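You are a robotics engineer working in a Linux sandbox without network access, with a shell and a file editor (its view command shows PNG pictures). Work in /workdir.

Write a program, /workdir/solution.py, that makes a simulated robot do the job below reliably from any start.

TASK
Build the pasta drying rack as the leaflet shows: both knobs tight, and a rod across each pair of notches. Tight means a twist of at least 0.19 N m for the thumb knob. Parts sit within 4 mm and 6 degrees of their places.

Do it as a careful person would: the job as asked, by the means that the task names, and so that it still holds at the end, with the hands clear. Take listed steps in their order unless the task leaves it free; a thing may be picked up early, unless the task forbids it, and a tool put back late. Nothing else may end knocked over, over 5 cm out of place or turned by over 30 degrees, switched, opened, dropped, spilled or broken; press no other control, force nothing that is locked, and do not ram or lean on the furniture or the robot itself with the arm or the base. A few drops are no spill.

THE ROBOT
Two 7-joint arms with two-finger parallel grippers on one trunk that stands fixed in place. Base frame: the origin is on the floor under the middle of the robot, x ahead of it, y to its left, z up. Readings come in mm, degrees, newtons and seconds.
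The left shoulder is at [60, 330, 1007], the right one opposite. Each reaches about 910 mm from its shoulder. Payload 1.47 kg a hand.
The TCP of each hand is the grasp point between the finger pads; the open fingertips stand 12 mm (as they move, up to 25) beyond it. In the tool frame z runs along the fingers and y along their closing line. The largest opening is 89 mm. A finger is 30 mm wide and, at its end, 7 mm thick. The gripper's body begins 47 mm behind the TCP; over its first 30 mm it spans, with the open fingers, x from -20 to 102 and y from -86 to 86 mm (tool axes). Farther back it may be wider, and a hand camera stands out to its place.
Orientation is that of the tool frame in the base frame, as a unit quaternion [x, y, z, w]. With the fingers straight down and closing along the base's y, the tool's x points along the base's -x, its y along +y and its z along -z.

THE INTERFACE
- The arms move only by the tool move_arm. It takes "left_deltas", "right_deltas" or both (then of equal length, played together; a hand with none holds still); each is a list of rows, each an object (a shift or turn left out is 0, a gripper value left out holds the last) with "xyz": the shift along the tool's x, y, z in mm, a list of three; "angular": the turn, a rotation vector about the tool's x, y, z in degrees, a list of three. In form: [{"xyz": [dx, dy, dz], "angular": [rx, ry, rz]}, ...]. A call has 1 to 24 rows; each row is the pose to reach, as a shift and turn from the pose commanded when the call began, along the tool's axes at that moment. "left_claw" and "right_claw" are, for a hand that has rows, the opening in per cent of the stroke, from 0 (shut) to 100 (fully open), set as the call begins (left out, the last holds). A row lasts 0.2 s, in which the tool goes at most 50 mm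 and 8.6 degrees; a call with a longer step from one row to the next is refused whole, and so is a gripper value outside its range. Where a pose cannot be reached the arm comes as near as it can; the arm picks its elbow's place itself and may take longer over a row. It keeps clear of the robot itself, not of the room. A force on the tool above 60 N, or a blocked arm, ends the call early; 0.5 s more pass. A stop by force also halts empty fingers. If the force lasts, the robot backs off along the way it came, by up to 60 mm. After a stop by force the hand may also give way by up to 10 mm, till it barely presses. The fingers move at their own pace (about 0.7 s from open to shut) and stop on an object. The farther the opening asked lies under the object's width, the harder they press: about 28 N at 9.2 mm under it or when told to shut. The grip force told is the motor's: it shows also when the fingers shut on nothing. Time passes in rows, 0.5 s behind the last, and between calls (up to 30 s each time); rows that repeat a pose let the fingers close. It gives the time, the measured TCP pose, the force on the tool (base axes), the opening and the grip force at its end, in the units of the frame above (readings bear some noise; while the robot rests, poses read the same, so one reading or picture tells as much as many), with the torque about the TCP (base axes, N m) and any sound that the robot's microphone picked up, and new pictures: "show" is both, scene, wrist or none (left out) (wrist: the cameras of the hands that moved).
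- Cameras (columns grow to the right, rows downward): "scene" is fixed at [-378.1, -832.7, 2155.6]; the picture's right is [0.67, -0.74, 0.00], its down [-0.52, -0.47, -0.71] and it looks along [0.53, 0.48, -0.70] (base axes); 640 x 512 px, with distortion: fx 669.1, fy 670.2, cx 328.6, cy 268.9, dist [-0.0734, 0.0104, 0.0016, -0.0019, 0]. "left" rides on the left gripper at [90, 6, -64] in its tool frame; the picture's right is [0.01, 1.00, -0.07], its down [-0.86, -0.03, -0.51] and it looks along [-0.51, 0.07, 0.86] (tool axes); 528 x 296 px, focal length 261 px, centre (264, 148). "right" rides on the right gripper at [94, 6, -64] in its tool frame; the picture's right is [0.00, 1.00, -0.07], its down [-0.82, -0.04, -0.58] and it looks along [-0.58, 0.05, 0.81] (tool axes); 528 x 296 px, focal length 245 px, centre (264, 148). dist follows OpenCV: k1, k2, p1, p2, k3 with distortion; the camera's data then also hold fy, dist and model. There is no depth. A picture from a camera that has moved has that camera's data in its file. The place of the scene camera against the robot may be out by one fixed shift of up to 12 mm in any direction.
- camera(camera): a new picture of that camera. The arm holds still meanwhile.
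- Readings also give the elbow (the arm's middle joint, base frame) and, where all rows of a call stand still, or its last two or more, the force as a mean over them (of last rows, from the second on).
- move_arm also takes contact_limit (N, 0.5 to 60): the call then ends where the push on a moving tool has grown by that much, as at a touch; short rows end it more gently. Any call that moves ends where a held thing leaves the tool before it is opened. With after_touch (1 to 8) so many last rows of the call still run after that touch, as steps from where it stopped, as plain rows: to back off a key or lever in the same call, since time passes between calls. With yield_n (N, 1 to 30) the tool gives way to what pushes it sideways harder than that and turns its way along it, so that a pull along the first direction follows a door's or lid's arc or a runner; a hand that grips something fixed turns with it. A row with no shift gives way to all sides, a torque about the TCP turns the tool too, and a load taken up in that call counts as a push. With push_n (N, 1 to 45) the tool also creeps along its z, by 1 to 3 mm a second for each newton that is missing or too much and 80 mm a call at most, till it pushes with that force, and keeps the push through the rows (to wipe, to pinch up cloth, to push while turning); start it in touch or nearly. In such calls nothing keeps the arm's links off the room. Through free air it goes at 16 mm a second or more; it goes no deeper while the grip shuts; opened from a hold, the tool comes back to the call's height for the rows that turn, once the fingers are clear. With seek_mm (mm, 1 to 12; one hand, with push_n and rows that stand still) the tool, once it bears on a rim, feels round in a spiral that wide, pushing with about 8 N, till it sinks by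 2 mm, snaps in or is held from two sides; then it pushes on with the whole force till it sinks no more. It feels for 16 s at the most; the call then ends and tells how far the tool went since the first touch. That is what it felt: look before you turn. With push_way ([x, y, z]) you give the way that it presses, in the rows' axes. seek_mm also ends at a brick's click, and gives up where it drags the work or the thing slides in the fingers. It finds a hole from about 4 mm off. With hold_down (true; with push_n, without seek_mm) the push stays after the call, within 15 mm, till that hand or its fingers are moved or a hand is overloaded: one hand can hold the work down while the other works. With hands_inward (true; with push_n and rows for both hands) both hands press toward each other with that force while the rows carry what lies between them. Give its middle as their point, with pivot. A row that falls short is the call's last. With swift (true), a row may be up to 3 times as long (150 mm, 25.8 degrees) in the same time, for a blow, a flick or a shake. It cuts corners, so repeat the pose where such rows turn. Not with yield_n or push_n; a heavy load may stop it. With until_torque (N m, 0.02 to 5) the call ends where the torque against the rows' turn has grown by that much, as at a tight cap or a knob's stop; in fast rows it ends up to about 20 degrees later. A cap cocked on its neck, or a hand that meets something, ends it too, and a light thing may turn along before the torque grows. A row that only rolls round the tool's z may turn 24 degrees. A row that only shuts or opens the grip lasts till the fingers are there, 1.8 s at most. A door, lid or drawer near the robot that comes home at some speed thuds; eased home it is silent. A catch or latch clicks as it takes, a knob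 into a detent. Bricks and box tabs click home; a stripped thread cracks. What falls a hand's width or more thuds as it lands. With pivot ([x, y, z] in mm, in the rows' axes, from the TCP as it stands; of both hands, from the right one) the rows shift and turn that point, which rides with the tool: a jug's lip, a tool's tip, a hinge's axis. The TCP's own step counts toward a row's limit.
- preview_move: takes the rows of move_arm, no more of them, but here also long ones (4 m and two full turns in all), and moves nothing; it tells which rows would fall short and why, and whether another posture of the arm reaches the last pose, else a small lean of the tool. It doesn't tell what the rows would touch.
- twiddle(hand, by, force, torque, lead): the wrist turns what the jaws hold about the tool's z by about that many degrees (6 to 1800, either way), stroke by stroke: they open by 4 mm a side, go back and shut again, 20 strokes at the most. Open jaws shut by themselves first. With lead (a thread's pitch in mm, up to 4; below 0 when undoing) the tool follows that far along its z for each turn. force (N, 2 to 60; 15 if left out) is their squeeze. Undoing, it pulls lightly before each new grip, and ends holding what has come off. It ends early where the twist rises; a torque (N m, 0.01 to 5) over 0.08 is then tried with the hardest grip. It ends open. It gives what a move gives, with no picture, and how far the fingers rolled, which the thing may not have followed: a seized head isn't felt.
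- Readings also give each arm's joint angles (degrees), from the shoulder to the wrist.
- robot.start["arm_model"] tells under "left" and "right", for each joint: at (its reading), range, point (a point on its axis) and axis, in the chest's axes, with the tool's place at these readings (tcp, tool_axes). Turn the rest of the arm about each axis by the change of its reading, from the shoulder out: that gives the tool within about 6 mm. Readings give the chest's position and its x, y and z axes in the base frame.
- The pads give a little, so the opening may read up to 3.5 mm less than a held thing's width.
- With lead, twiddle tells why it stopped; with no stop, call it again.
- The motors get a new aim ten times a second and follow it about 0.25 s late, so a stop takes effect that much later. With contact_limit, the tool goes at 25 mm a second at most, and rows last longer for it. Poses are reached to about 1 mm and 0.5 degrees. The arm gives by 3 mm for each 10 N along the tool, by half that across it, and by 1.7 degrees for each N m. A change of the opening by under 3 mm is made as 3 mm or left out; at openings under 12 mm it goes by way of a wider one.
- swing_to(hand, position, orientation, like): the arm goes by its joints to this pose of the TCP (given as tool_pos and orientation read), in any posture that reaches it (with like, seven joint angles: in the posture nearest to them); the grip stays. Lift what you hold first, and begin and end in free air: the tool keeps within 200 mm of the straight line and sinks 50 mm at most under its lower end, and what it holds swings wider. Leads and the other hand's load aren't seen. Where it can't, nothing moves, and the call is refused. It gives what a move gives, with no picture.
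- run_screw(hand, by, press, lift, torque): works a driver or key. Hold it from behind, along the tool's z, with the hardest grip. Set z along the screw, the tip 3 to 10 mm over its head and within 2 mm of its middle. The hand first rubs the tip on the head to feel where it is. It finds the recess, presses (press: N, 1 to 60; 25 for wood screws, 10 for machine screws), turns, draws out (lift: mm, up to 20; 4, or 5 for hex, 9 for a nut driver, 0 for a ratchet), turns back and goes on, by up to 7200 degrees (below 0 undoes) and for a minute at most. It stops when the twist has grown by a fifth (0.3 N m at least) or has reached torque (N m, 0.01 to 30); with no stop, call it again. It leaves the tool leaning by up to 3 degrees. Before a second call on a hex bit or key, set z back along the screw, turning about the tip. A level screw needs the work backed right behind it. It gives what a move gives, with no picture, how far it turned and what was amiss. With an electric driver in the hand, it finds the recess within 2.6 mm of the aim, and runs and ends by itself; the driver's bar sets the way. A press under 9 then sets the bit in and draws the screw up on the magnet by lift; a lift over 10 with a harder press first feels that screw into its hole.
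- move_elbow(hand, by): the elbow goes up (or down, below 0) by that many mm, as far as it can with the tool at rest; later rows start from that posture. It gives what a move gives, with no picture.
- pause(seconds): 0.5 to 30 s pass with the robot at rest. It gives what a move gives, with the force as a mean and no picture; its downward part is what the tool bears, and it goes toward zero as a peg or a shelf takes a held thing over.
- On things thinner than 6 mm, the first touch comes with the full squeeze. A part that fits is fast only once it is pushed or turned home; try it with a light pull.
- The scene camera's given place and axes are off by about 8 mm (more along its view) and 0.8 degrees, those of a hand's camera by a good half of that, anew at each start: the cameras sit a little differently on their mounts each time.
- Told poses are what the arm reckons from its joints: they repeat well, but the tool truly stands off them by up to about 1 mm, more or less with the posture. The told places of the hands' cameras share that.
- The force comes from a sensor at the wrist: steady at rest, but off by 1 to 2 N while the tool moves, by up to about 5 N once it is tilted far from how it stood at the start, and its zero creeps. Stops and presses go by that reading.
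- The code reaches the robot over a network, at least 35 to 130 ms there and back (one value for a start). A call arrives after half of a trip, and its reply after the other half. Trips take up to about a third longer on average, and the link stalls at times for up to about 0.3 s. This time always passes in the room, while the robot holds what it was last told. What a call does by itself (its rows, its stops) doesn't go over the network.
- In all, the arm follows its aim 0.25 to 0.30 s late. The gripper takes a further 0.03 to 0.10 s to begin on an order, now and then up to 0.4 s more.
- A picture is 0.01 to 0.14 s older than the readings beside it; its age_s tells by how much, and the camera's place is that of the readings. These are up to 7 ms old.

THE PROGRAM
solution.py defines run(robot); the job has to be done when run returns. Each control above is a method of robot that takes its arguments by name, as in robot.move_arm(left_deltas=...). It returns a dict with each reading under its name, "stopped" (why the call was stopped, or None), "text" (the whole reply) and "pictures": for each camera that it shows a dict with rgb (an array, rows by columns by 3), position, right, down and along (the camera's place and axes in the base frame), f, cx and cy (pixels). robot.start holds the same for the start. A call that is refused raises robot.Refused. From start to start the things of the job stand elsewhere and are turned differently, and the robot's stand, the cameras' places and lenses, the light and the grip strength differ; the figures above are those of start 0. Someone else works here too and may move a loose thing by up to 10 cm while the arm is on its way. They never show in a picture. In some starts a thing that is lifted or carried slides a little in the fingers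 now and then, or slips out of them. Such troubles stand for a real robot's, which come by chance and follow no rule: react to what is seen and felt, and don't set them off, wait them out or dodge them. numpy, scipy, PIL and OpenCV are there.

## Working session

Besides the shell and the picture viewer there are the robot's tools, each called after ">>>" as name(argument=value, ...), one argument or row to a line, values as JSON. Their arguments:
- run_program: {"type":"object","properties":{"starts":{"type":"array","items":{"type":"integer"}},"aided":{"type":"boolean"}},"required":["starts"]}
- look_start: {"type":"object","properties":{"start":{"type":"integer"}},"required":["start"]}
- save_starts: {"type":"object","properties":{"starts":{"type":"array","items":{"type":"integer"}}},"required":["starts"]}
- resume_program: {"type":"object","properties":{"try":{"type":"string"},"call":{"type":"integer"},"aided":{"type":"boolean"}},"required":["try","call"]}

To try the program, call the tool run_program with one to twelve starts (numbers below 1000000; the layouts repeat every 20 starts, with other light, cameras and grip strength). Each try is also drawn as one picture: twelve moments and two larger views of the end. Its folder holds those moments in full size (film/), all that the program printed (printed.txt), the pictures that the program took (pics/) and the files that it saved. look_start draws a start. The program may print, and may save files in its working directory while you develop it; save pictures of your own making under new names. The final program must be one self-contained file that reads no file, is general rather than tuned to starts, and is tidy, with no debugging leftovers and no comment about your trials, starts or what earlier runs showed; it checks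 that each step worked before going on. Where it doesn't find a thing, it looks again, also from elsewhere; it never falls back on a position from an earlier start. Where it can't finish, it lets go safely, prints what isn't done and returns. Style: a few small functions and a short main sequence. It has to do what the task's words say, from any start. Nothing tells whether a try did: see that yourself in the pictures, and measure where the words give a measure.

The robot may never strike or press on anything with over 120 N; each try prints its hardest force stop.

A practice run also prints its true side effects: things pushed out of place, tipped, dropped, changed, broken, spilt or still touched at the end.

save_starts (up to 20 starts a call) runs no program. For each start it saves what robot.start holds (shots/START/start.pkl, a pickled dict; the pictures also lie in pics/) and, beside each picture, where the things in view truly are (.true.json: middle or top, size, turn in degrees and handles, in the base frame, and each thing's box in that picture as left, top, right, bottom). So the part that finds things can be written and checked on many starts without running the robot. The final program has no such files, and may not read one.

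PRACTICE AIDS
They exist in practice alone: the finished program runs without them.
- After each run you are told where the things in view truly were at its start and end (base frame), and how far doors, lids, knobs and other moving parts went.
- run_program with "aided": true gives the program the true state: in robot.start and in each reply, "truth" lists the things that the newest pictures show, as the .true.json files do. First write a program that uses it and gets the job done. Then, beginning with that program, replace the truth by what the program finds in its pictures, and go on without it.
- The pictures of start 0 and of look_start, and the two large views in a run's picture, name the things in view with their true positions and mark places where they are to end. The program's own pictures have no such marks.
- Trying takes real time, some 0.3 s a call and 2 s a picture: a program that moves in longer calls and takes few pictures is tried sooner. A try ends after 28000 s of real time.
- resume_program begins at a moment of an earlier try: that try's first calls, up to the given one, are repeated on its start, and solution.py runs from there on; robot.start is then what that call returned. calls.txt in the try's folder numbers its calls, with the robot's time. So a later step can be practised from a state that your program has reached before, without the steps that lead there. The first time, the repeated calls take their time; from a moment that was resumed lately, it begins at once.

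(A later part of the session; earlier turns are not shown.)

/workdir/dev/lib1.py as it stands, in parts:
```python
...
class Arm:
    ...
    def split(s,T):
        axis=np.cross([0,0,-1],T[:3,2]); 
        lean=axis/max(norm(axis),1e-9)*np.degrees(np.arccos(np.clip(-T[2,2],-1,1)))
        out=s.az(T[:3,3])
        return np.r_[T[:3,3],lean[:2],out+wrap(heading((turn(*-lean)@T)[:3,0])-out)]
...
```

```bash
cd /workdir/dev && cmp ../solution.py ../runs/051_start329/solution.py && cmp ../solution.py final_051.py && echo "solution.py is the tested file"; cat chk.py | head -40; python3 - <<'E'
import numpy as np
# true end states as told by run_program: base, posts, bars, knobs, rods (x y z yaw)
D={320:"663 -67 750 -91|665 25 849 -91;662 -158 849 -3|665 25 929 179;662 -158 929 178|665 25 951 0;662 -158 951 0|562 -65 934 -1;595 -66 934 -1;627 -66 934 -1;700 -68 934 -1;732 -68 934 -1;764 -69 934 -1",
321:"574 107 762 -33|494 160 866 57;655 54 866 -123|494 159 951 -124;655 54 951 -124|655 54 973 0;494 160 973 0|553 74 956 56;633 196 956 57;534 47 956 -123;614 167 956 56;515 18 956 -123;595 139 956 57",
322:"443 119 762 -100|460 212 864 80;427 26 864 -100|461 213 947 170;426 26 947 170|427 25 969 0;460 212 969 0|480 112 953 -10;340 138 953 -10;514 106 953 170;374 131 953 -10;546 100 953 -10;407 127 953 170",
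323:"459 46 758 -134|521 110 854 46;399 -18 854 -134|521 110 932 136;399 -19 932 136|521 110 953 0;398 -18 953 0|389 113 937 -43;412 92 937 136;436 71 937 136;509 0 937 -44;532 -21 937 137;486 22 937 136",
324:"410 37 753 165|325 60 848 75;495 15 848 -105|325 60 925 75;495 15 925 75|495 15 946 0;325 60 946 0|418 71 930 75;385 -56 930 75;392 -26 930 -105;402 4 930 -105;434 132 930 -105;426 101 930 -105",
325:"414 13 744 -88|411 100 838 92;417 -73 838 -177|411 100 915 -179;417 -73 915 -178|411 100 935 0;417 -73 935 0|349 12 920 -178;380 13 920 -178;318 9 920 2;479 14 920 2;510 14 920 2;449 14 920 2",
326:"533 104 759 -173|449 94 851 97;617 114 851 -82|449 94 926 96;617 114 926 96|617 114 945 0;449 94 945 0|529 138 930 97;543 11 930 97;525 167 930 -83;540 41 930 -84;522 197 930 96;534 70 930 -83",
327:"530 6 760 -3|434 11 865 88;626 1 865 -93|433 12 949 87;627 1 949 87|433 11 972 0;627 1 972 0|531 45 955 -93;533 79 955 -93;536 113 955 87;528 -31 955 -93;526 -66 955 -93;525 -100 955 -93",
328:"591 118 753 -170|499 102 854 11;682 134 854 -80|499 102 935 99;682 134 935 100|499 102 957 0;683 134 957 0|584 154 941 100;608 16 941 100;578 187 941 100;603 49 941 -80;572 219 941 100;598 81 941 -80",
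329:"584 55 763 -57|532 133 864 35;635 -23 864 -146|532 134 947 -148;635 -23 947 -148|635 -23 969 0;532 133 969 0|497 -2 952 33;524 17 952 -147;553 35 952 -147;616 75 952 33;643 93 952 33;671 111 952 33"}
for n,t in D.items():
    b,*G=[np.array([r.split() for r in g.split(';')],float) for g in t.split('|')]; b=b[0]
    c,s=np.cos(np.radians(b[3])),np.sin(np.radians(b[3])); R=np.array([[c,-s,0],[s,c,0],[0,0,1]])
    k=(G[1][:,2].mean()-b[2])/177; out=[]
    ideal=[[(x,0,z) for x in(90,-90)] for z in(97.5,177,198)]+[[(0,y,182) for y in(-100,-68,-36,36,68,100)]]
    for name,g,I in zip(('post','bar','knob','rod'),G,ideal):
        d=np.linalg.norm(((g[:,:3]-b[:3])@R)[:,None]-k*np.array(I),axis=2)
        assert len(set(d.argmin(1)))==len(I)
        out.append(f"{name} {d.min(1).max():.1f}mm"+('' if name=='knob' else f" {abs((g[:,3]-b[3]+45)%90-45).max():.0f}d"))
    print(n,*out,sep=' | ')
import glob
from PIL import Image,ImageDraw
W=Image.new('RGB',(396*4,222*3))
for i,n in enumerate(D):
    im=Image.open(sorted(glob.glob(f'../runs/051_start{n}/pics/*.png'))[-1]).convert('RGB').resize((396,222)); ImageDraw.Draw(im).text((4,4),str(n),fill='yellow'); W.paste(im,(396*(i%4),222*(i//4)))
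W.save('a.png')
E
```

```text
solution.py is the tested file
"""chk.py PREFIX: end state of aided runs against the truth, in the base's frame"""
import sys,pickle,glob,numpy as np
for p in sorted(glob.glob(f'../runs/{sys.argv[1]}*')):
    s,log=pickle.load(open(p+'/log.pkl','rb')); T=[r['truth'] for n,k,r,_ in log if n=='camera' and r.get('truth')]
    if not T: continue
    b0=[t for x in T for t in x if 'base' in t['name']][0]
    L={(t['name'],tuple(np.round(np.array(t['centre'])/8))):t for x in T[-2:] for t in x}.values()
    g=lambda n:[t for t in L if n in t['name']]; b=g('marble base')[0]; sc=b['size'][0]/240
    ps=g('rack post'); d=np.subtract(ps[0]['centre'],max(ps,key=lambda t:np.linalg.norm(np.subtract(t['centre'],ps[0]['centre'])))['centre']); a=np.arctan2(d[1],d[0]); a+=np.radians((b['yaw']-np.degrees(a)+90)%180-90)/2
    R=np.array([[np.cos(a),np.sin(a),0],[-np.sin(a),np.cos(a),0],[0,0,1]]); o=[]
    for n,goals,mod in (('rack post',[(x,0,97.5) for x in(90,-90)],90),('crossbar',[(x,0,177) for x in(90,-90)],90),('thumb knob',[(x,0,198) for x in(90,-90)],0),('drying rod',[(0,y,182) for y in(36,68,100,-36,-68,-100)],90)):
        E=[];A=[]
        for goal in goals:
            t=min(g(n),key=lambda t:np.linalg.norm(R@np.subtract(t['centre'],b['centre'])-np.multiply(goal,sc)),default=None)
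            if t: E.append(np.linalg.norm(R@np.subtract(t['centre'],b['centre'])-np.multiply(goal,sc))); A.append(abs((t['yaw']-np.degrees(a)+45)%90-45) if mod else t['tilt'])
        o.append(f"{n[-4:]} {max(E,default=99):.1f}mm {max(A,default=99):.0f}d")
    print(p[8:],'base moved %.0fmm %.0fd |'%(np.linalg.norm(np.subtract(b['centre'],b0['centre'])),b['yaw']-b0['yaw']),' |'.join(o))
320 | post 1.1mm 2d | bar 1.1mm 1d | knob 1.3mm | rod 0.8mm 0d
321 | post 0.9mm 0d | bar 0.8mm 1d | knob 1.0mm | rod 1.1mm 1d
322 | post 0.8mm 0d | bar 2.2mm 0d | knob 1.4mm | rod 2.0mm 0d
323 | post 1.5mm 0d | bar 2.0mm 0d | knob 0.7mm | rod 2.6mm 1d
324 | post 0.9mm 0d | bar 0.8mm 0d | knob 1.0mm | rod 1.6mm 0d
325 | post 0.9mm 1d | bar 0.9mm 1d | knob 0.9mm | rod 2.4mm 0d
326 | post 0.4mm 1d | bar 0.4mm 1d | knob 0.9mm | rod 3.2mm 1d
327 | post 0.9mm 1d | bar 1.4mm 0d | knob 1.2mm | rod 1.5mm 0d
328 | post 1.1mm 1d | bar 0.9mm 1d | knob 1.0mm | rod 1.5mm 0d
329 | post 1.2mm 2d | bar 1.2mm 1d | knob 1.2mm | rod 0.9mm 0d
```

View /workdir/dev/a.png

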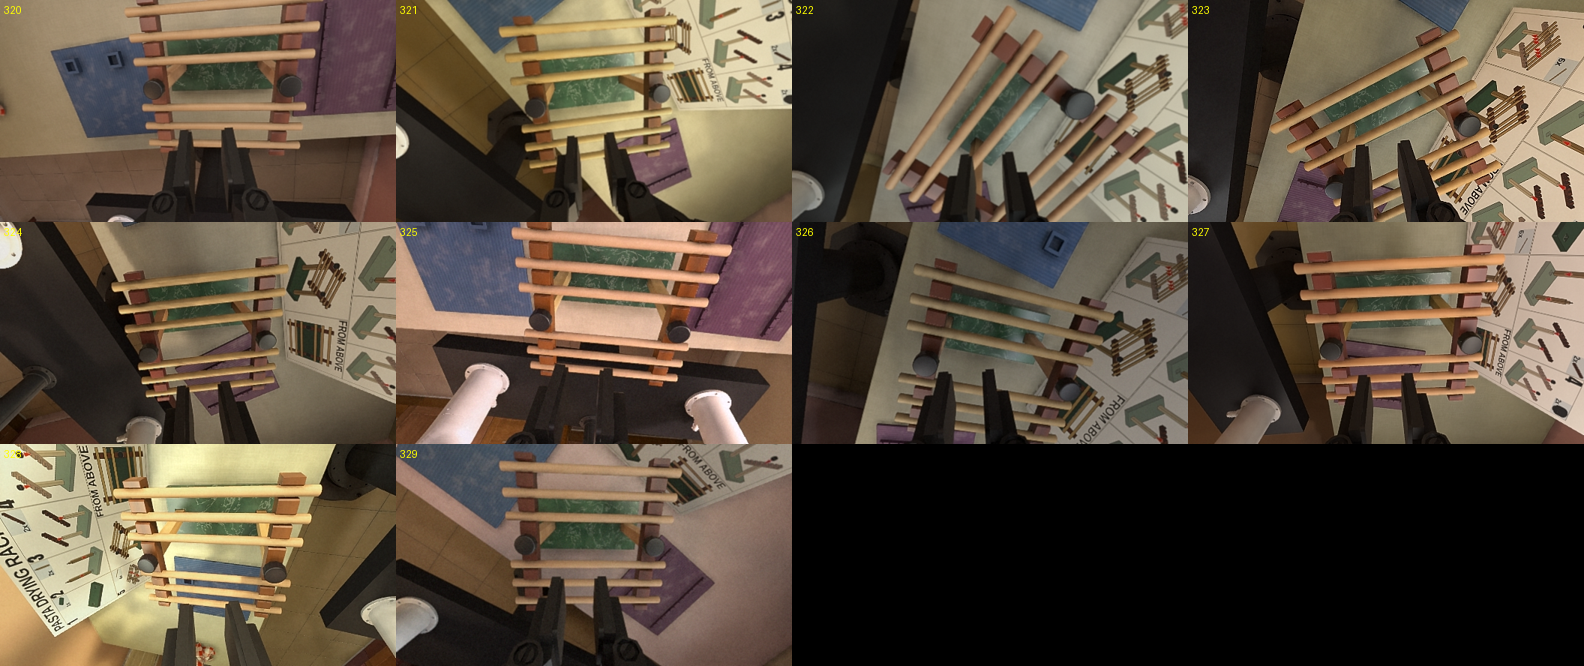

